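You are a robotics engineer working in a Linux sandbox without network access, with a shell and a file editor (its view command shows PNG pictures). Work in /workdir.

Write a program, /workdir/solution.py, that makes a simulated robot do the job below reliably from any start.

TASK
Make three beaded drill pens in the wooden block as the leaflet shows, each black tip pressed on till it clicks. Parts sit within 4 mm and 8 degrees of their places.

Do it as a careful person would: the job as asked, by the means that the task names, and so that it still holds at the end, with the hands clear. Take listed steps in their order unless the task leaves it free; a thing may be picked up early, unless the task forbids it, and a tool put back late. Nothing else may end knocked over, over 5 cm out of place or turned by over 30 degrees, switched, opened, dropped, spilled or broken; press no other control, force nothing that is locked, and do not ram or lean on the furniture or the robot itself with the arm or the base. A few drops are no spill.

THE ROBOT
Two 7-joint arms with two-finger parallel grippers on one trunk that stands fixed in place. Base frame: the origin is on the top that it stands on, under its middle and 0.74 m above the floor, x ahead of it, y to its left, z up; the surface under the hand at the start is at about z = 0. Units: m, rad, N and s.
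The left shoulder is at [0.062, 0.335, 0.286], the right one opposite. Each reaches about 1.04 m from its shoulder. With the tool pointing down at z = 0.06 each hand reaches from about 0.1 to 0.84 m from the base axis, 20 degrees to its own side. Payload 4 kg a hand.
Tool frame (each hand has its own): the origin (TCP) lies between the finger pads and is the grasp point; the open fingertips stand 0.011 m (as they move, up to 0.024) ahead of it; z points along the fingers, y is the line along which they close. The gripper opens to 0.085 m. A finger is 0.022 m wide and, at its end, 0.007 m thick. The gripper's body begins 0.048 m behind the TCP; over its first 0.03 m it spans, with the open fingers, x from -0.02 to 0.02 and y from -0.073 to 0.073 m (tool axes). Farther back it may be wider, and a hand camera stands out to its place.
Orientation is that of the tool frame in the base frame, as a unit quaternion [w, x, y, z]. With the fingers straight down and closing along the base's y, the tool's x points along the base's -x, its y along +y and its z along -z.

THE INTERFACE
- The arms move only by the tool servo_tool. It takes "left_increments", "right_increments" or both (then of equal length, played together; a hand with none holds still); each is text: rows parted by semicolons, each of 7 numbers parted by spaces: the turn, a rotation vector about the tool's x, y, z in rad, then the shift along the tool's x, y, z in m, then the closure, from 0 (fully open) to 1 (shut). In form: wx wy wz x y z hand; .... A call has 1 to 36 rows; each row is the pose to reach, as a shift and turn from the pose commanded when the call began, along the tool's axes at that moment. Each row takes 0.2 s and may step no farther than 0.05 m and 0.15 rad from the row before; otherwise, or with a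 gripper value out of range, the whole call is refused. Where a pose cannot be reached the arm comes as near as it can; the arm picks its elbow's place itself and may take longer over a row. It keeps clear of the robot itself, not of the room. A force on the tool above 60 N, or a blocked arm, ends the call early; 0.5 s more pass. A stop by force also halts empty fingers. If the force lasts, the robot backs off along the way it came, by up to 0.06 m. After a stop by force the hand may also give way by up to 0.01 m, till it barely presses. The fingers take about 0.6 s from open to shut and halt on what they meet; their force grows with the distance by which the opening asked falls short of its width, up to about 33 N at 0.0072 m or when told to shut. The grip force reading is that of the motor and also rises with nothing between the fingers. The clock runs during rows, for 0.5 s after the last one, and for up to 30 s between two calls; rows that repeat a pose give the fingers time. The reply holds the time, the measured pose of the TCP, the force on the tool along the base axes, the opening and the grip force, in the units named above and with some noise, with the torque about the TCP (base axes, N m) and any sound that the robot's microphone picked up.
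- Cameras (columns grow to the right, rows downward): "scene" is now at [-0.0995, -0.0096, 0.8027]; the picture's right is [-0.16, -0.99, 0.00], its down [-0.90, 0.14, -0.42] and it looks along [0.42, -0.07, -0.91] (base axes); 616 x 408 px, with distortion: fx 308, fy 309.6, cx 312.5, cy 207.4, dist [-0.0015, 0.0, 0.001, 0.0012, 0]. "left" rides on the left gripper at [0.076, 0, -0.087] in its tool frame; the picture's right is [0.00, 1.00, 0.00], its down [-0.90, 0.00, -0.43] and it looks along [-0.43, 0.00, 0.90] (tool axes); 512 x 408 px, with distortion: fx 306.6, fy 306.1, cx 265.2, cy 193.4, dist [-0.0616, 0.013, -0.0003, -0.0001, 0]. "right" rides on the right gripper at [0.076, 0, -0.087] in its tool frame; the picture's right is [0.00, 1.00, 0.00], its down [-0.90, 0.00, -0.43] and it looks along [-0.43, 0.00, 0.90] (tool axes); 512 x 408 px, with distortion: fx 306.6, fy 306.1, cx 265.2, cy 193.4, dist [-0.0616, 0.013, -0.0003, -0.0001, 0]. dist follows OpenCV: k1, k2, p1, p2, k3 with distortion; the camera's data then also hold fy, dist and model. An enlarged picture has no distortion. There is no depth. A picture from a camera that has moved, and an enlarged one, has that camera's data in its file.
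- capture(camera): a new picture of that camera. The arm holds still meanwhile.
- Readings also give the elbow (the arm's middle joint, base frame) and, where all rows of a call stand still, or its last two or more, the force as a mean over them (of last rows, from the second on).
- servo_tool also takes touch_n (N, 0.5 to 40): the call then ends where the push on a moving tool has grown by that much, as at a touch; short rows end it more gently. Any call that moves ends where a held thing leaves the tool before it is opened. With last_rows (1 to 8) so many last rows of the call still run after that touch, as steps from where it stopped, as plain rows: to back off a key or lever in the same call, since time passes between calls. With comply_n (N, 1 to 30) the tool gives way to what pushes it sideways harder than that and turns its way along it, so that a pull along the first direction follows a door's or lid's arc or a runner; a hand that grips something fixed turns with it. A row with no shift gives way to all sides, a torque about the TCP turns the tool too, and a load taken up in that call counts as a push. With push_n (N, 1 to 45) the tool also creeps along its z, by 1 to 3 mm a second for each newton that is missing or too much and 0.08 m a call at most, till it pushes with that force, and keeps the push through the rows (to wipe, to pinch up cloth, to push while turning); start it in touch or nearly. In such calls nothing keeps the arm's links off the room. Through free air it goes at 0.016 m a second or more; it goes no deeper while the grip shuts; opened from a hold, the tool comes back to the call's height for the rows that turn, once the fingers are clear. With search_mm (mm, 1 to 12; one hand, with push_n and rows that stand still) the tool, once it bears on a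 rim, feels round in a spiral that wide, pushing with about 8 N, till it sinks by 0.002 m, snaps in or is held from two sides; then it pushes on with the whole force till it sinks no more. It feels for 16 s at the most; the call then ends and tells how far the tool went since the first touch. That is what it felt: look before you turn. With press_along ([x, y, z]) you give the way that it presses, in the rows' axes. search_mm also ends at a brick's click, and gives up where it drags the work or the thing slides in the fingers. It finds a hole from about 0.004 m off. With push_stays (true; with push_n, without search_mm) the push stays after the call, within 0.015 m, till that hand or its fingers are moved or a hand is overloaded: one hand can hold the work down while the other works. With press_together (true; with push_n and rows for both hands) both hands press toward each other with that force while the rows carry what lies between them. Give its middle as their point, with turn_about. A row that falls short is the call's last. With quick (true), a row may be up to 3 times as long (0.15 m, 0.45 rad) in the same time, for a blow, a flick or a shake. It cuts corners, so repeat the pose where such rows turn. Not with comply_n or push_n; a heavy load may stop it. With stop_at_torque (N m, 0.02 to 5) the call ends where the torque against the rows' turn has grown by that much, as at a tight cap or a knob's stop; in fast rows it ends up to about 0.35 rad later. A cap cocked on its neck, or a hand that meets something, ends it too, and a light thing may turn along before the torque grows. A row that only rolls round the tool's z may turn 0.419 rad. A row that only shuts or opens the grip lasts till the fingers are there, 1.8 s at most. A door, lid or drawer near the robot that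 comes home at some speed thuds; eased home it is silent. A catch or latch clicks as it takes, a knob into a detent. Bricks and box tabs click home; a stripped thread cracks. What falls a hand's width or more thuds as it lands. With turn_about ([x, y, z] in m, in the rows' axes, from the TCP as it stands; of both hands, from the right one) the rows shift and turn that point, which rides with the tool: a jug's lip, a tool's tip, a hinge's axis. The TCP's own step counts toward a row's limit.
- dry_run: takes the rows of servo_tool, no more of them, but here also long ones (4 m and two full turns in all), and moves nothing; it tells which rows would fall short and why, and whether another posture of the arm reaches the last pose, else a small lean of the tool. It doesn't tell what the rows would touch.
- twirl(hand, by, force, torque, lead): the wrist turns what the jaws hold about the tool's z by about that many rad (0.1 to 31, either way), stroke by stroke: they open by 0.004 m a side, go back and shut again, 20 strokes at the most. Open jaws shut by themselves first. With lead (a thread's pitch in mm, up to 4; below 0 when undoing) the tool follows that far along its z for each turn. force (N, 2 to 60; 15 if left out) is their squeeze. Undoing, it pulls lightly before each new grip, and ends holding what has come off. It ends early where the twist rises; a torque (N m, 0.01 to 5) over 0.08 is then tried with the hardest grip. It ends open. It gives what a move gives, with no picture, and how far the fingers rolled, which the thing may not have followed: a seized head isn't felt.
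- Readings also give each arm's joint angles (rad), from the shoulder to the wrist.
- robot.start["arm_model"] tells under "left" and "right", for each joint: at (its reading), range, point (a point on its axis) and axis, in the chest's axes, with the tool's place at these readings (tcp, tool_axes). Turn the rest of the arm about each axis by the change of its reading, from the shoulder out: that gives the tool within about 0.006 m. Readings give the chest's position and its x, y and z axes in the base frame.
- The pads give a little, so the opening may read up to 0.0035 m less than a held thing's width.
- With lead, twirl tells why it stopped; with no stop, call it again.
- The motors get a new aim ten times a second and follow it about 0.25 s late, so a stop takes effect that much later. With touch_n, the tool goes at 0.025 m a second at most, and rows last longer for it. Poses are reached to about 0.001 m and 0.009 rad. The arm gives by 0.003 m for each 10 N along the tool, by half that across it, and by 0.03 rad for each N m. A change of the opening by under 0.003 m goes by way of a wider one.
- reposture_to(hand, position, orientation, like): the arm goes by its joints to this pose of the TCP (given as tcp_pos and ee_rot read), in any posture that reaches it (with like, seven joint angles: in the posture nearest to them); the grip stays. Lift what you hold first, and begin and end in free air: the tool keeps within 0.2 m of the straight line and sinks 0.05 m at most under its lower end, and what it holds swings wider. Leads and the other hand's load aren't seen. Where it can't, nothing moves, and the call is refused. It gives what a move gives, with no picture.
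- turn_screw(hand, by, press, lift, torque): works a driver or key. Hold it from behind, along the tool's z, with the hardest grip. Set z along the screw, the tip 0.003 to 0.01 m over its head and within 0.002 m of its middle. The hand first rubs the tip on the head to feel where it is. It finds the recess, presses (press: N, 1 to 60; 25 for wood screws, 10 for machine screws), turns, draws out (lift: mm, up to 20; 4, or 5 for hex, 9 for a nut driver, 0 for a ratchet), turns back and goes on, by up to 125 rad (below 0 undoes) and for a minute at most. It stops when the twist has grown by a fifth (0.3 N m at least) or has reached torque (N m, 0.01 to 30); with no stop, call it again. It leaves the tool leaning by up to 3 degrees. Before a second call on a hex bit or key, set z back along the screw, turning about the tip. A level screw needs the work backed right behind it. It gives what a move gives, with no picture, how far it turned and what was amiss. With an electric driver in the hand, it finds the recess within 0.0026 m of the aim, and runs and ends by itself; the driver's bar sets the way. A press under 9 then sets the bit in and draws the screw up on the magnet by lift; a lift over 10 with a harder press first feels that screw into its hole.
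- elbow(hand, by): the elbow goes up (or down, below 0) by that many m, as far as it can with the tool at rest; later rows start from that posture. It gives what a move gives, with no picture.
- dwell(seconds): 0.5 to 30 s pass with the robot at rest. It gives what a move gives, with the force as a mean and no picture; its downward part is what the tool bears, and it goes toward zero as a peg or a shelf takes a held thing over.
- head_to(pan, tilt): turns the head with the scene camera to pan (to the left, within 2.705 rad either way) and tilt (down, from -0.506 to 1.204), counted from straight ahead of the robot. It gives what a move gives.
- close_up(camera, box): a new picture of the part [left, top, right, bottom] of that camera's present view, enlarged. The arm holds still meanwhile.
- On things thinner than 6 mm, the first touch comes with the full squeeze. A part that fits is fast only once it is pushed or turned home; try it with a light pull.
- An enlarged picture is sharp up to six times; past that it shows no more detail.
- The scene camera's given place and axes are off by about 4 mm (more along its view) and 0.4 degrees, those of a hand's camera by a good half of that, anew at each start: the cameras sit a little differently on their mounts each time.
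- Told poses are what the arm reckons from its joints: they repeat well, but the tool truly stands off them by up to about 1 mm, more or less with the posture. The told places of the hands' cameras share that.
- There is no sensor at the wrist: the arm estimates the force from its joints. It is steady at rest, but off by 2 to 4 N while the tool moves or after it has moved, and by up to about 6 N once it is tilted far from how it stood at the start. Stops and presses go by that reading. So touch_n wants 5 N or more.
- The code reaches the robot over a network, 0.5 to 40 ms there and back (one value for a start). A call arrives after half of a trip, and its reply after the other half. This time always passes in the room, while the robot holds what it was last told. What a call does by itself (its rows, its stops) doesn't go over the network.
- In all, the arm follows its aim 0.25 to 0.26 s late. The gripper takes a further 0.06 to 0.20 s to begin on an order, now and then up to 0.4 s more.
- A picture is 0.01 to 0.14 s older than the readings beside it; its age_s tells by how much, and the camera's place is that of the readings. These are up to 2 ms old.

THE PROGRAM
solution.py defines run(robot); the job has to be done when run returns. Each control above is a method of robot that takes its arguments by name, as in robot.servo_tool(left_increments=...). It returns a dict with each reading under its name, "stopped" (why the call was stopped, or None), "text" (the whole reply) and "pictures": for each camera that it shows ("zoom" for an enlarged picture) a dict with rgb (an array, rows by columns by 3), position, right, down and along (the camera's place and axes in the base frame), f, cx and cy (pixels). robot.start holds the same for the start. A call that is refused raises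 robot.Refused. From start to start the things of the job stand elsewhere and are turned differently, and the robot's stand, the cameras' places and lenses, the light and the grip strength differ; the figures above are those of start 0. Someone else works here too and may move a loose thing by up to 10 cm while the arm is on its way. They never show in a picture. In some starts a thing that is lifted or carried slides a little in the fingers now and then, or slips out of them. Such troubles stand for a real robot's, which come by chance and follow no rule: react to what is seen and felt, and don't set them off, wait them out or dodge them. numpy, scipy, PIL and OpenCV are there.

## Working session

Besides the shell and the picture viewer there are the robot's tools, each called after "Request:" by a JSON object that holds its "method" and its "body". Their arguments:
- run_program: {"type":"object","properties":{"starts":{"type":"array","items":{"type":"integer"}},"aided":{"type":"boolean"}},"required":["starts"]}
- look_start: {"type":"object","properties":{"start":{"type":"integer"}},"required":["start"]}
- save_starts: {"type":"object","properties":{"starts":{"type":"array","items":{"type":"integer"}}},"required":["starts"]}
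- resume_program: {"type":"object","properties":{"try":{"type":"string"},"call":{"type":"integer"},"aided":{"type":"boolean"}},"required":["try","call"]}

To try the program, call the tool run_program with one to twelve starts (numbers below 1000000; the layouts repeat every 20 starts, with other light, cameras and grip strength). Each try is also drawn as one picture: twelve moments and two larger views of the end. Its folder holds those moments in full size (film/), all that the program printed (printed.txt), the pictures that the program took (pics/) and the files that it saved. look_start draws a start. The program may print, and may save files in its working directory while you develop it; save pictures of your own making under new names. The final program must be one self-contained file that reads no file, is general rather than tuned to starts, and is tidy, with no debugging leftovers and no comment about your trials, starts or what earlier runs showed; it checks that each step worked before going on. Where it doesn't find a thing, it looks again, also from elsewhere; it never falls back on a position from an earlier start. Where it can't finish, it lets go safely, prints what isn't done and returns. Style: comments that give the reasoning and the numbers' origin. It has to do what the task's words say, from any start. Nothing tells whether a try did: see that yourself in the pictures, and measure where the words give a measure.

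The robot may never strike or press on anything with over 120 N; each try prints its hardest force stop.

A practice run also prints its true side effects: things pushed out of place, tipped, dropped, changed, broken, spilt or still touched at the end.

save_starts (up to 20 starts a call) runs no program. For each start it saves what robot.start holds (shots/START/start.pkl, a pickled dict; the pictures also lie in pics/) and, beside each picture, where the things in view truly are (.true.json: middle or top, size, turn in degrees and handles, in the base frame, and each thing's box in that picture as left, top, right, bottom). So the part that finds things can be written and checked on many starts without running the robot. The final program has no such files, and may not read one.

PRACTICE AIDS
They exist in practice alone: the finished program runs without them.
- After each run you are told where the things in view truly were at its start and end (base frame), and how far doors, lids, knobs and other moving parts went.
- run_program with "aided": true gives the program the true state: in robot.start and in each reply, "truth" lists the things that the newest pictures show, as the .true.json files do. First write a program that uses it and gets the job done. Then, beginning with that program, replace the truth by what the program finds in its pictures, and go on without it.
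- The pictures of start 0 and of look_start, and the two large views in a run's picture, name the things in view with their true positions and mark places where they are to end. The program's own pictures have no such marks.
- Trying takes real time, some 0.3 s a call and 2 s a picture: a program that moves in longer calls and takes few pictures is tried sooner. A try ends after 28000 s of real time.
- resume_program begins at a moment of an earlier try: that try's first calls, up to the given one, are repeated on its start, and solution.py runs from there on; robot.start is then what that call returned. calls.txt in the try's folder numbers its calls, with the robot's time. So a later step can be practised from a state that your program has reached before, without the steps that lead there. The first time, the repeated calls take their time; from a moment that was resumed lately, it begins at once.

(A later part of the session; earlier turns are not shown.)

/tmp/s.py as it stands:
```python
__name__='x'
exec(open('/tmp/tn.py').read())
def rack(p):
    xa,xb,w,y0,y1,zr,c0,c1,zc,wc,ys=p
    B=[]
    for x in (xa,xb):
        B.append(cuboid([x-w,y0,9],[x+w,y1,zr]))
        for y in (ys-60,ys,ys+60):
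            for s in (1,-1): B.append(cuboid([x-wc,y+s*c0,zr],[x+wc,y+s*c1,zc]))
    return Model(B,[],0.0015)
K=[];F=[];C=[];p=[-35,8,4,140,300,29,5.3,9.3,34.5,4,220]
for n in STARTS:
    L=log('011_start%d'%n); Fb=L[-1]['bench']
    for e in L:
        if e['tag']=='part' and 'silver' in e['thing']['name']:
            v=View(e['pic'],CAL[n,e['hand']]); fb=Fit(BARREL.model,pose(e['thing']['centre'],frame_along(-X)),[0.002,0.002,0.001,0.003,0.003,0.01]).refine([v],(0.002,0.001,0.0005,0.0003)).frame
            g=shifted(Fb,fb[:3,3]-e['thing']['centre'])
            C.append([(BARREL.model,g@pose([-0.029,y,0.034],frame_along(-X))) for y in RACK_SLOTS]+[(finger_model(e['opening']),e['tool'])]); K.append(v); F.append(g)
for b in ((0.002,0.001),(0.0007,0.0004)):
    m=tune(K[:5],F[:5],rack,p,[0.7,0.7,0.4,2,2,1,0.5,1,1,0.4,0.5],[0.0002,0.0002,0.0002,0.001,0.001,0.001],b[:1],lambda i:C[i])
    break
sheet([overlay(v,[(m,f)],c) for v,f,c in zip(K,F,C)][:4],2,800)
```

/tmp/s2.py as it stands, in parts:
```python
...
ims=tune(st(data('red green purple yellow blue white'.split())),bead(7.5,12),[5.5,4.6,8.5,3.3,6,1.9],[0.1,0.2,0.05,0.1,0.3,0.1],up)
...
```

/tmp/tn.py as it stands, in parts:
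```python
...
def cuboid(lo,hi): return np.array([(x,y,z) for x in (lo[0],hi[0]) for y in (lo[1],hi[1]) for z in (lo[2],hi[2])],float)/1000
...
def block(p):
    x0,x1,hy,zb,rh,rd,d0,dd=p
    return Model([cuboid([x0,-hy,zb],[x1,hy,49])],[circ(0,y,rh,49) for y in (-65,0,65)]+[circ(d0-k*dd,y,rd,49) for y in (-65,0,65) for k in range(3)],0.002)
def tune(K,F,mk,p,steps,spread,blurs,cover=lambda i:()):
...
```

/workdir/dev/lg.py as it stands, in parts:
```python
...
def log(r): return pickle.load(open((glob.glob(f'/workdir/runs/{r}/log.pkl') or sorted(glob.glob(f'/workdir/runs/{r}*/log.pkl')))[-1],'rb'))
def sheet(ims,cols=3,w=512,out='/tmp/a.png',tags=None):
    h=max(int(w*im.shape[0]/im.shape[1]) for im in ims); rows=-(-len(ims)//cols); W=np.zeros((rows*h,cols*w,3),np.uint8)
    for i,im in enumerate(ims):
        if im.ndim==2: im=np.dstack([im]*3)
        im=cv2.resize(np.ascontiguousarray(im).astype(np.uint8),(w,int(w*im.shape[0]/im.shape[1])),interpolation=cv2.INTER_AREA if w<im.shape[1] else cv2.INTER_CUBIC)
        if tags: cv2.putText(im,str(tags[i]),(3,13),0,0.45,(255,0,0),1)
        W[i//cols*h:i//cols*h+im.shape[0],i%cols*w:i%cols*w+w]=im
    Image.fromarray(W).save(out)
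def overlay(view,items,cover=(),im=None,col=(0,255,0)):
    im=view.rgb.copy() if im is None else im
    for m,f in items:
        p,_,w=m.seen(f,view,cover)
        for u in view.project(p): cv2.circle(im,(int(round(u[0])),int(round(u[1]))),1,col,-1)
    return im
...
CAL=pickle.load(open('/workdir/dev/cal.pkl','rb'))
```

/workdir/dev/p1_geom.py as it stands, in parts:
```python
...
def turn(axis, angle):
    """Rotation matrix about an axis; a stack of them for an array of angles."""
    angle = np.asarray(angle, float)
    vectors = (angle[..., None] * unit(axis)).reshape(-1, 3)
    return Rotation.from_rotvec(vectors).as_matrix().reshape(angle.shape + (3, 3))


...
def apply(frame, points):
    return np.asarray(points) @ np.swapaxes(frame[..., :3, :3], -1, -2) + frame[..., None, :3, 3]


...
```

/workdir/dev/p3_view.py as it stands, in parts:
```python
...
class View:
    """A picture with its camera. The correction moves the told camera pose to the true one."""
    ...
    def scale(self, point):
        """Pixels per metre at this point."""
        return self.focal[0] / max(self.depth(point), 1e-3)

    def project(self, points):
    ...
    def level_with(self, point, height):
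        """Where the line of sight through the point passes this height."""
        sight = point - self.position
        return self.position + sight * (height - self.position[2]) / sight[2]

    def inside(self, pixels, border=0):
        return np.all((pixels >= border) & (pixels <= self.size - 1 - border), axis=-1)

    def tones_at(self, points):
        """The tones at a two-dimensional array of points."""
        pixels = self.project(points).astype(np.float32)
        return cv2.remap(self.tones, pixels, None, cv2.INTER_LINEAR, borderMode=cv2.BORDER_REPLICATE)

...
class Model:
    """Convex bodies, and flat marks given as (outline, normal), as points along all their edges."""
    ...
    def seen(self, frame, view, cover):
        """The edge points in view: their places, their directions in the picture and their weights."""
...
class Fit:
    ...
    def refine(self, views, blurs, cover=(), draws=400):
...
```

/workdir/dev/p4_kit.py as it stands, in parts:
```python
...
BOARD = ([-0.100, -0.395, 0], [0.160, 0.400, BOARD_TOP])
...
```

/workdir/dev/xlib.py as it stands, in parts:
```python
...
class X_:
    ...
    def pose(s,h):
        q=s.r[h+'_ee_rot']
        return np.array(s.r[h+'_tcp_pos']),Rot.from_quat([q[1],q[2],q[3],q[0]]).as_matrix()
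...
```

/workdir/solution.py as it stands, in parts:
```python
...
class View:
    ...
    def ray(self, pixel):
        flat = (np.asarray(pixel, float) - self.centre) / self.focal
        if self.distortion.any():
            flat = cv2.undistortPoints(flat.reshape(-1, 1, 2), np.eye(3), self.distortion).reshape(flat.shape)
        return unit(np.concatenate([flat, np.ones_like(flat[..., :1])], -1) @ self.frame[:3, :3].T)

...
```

View /tmp/a.png

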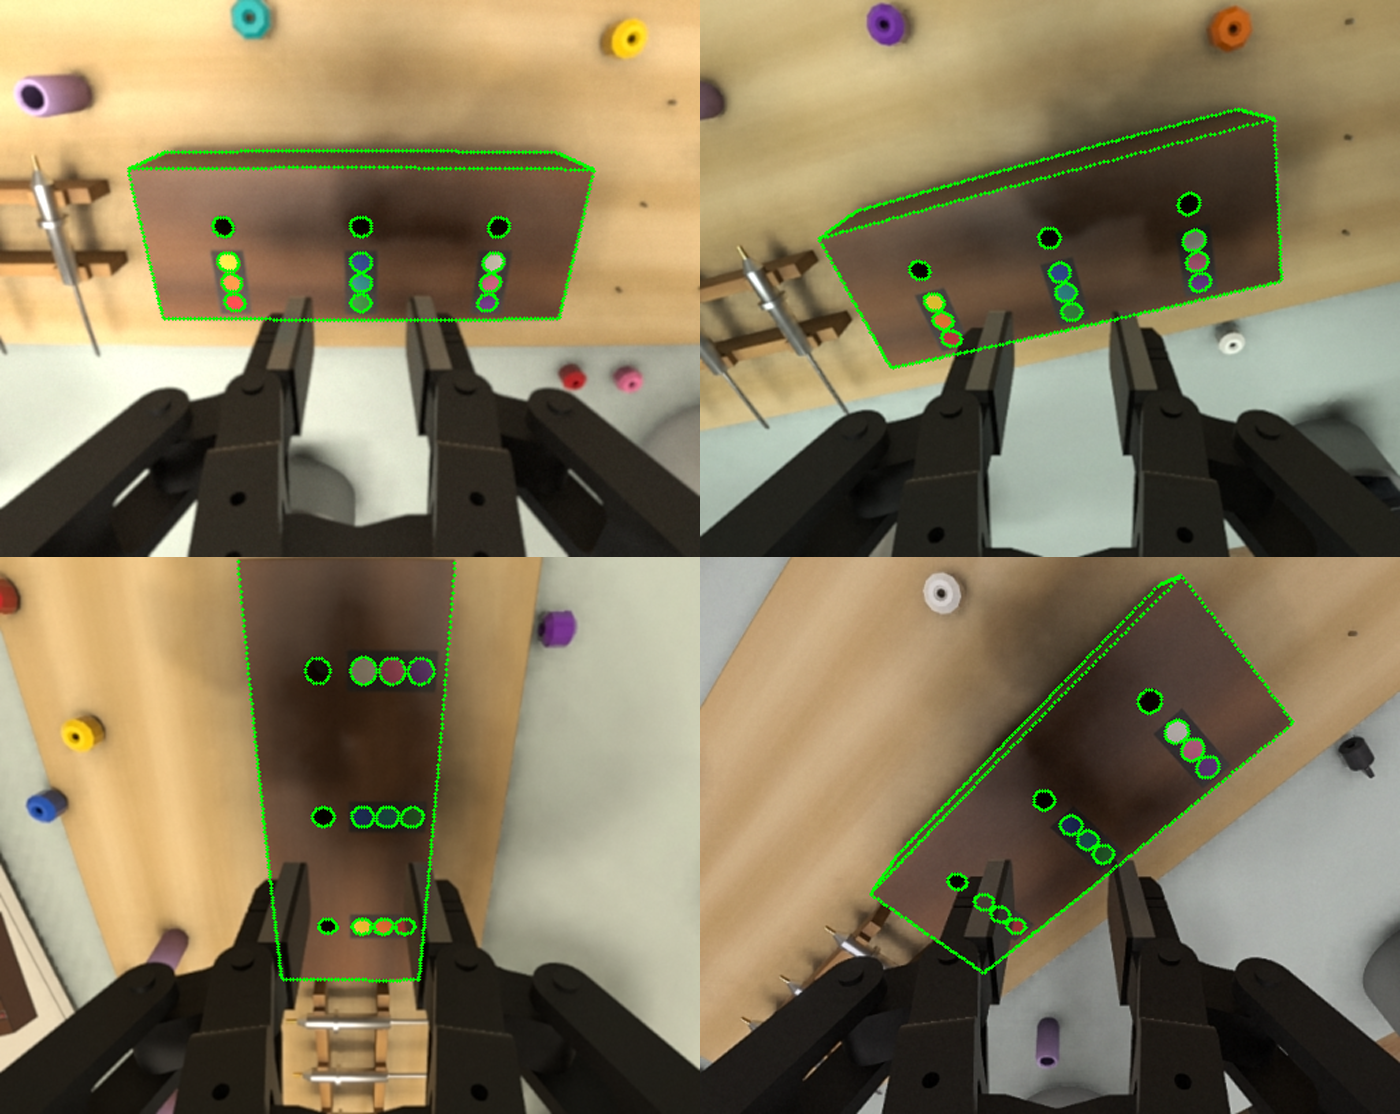

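```bash
cd /workdir && python3 - <<'E'
s=open('/tmp/s.py').read()
s=s[:s.index('for b in ((0.002')]+'''m=rack(p); ims=[]
for v,f,c in list(zip(K,F,C))[:6]:
    P=apply(f,[[-0.013,0,0.03]])[0]; P[1]=v.level_with(v.position+v.ray(v.size/2),0.03)[1]
    u=v.project(P).astype(int); r=int(v.scale(P)*0.036)
    im=cv2.getRectSubPix(v.rgb,(2*r,2*r),tuple(map(float,u))); k=560/(2*r); im=cv2.resize((255*(im/255)**0.7).astype(np.uint8),(560,560),interpolation=cv2.INTER_CUBIC)
    for q in v.project(m.seen(f,v,c)[0]): cv2.circle(im,tuple(np.rint((q-u+r)*k-0.5).astype(int).tolist()),1,(0,255,0),-1)
    ims.append(im)
sheet(ims,3,560)
'''
open('/tmp/s2.py','w').write(s)
E
python3 /tmp/s2.py
```

```text
(no output)
```

View /tmp/a.png

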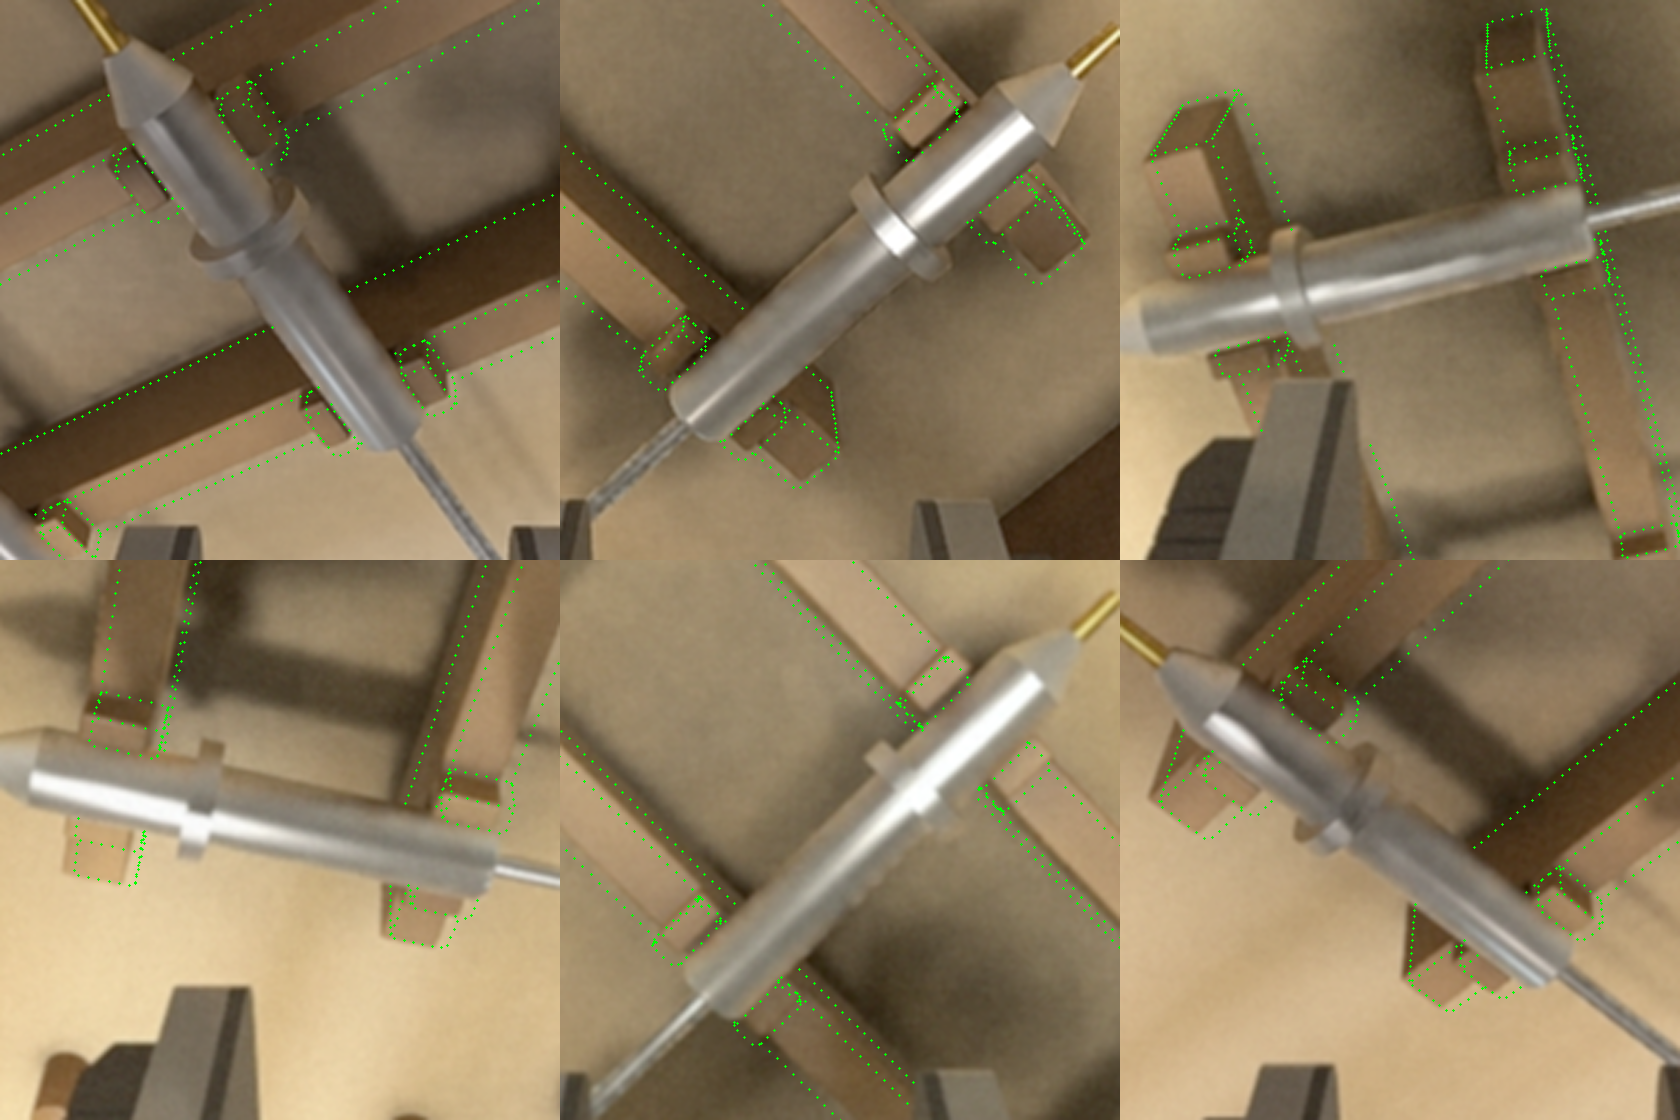

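```bash
cd /workdir && python3 - <<'E'
s=open('/tmp/s.py').read()
s=s[:s.index('for b in ((0.002')]+'''p[0]=-34;p[1]=9
m=tune(K,F,rack,p,[0.4,0.4,0.2,1,1,0.5,0,0,0.5,0,0],[0.0001,0.0001,0.0001,0.001,0.001,0.001],(0.0005,),lambda i:C[i])
'''
open('/tmp/s2.py','w').write(s)
E
python3 /tmp/s2.py
cat > /tmp/s3.py <<'E'
__name__='x'
exec(open('/tmp/tn.py').read())
# rectified views: scene camera, corrected by the block
ims=[]
for n in (1,4,5,8):
    L=log('011_start%d'%n); Fb=L[-1]['bench']; V=[View(e['pic']) for e in L if e['tag']=='scene']; W=View([e for e in L if e['tag']=='scene wide'][0]['pic'])
    f=Fit(block([-52,28,105,9,5.1,5.2,-18.5,11.5]),Fb,[0.006,0.006,0.0001,0.0001,0.0001,0.01]).refine([max(V,key=lambda v:-np.abs(v.project(Fb[:3,3])-v.size/2).max())],(0.006,0.003,0.0015,0.0008)); print(f.score,(f.frame-Fb)[:3,3]*1000)
    x,y=np.meshgrid(np.linspace(0.3,-0.3,600),np.linspace(0.6,-0.6,1200),indexing='ij'); P=apply(f.frame,np.stack([x,y,0*x+0.009],-1))
    im=np.exp(W.tones_at(P))-12
    for v in V:
        m=v.inside(v.project(P),2); im[m]=(np.exp(v.tones_at(P))-12)[m]
    im=im.clip(0,255).astype(np.uint8); px=lambda x,y:(int(round(600-y*1000-0.5)),int(round(300-x*1000-0.5)))
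    cv2.rectangle(im,px(*BOARD[0][:2]),px(*BOARD[1][:2]),(255,0,0))
    for x in (-0.052, 0.008, 0.068): cv2.circle(im,px(x,0.36),4,(255,0,0))
    for x in (-0.060, -0.002, 0.056):
        for y in (-0.160, -0.220, -0.280, -0.340): cv2.circle(im,px(x,y),4,(255,0,0))
    ims.append(im[60:480,100:1100])
sheet(ims,2,1000)
E
python3 /tmp/s3.py
```

```text
0.5638105218631857
[-33.616   9.544   3.88  140.4   299.784  29.192   5.3     9.3    33.748   4.    220.   ] 0.5873393466445676
0.7601543434862765 [ 0.495 -3.762 -0.009]
0.7546883776684883 [-3.217 -4.766 -0.006]
0.6599967146647163 [-4.665  2.635 -0.02 ]
0.734187524486333 [ 6.913  2.963 -0.012]
```

View /tmp/a.png

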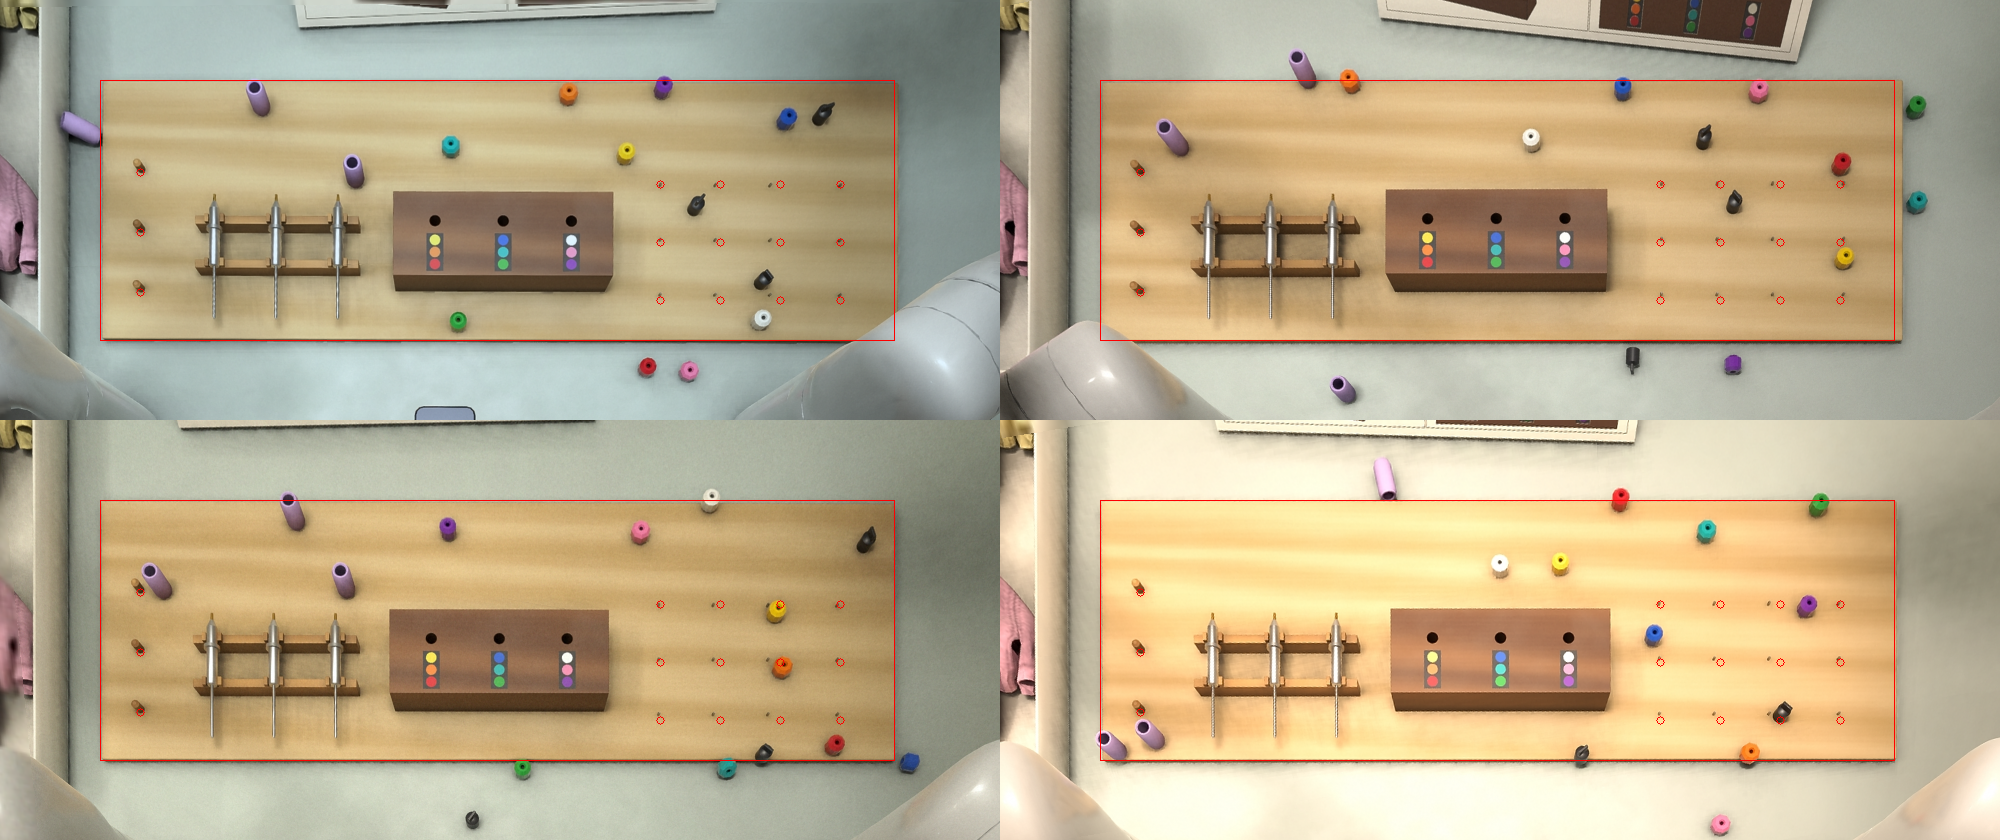

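```bash
cd /workdir && cat > /tmp/s3.py <<'E'
__name__='x'
exec(open('/tmp/tn.py').read())
ims=[]
for n in (1,3,12,13):
    L=log('011_start%d'%n); Fb=L[-1]['bench']
    for e in [e for e in L if e['tag']=='part wide' and 'lilac' in e['thing']['name'] and 20<e['thing']['tilt']<160][:1]:
        v=View(e['pic'],CAL[n,e['hand']])
        ims.append(overlay(v,[(Model([cuboid([-135,430,0],[430,700,58]),cuboid([-100,-400,0],[160,400,9])],[],0.004),Fb)]))
def rect(y0,y1,z0,z1): return (np.array([(0,y0,z0),(0,y1,z0),(0,y1,z1),(0,y0,z1),(0,y0,z0)])/1000,-X)
def leaf(p): return Model([], [rect(-p[0],p[0],0,p[1]),rect(p[2],p[3],p[4],p[5])],0.004)
for n in (1,5):
    L=log('011_start%d'%n); Fb=L[-1]['bench']; W=View([e for e in L if e['tag']=='scene wide'][0]['pic'])
    G=[Fb@pose([x,y,0],turn(Z,a)@turn(Y,0.61)) for x in (0.2,0.23,0.26) for y in np.arange(-0.15,0.16,0.05) for a in (-0.1,0,0.1)]
    m=leaf([210,297,-190,0,15,90])
    f=max([Fit(m,g,[0.015,0.025,0.002,0.002,0.03,0.05]).refine([W],(0.02,0.01,0.005,0.0025),draws=200) for g in G],key=lambda f:f.score); print(f.score,(np.linalg.inv(Fb)@f.frame).round(3))
    y,z=np.meshgrid(np.linspace(0.256,-0.256,512),np.linspace(0.35,-0.058,408)); im=(np.exp(W.tones_at(apply(f.frame,np.stack([0*y,y,z],-1))))-12).clip(0,255).astype(np.uint8)
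    cv2.rectangle(im,(46,53),(466,350),(255,0,0)); ims.append(im)
sheet(ims,3,600)
E
python3 /tmp/s3.py
```

```text
0.521842559086644 [[ 0.845 -0.018  0.534  0.227]
 [ 0.015  1.     0.01  -0.01 ]
 [-0.534 -0.001  0.846  0.004]
 [ 0.     0.     0.     1.   ]]
0.5686801488191767 [[ 0.849 -0.015  0.528  0.237]
 [ 0.014  1.     0.007  0.116]
 [-0.528  0.001  0.849  0.006]
 [ 0.     0.     0.     1.   ]]
```

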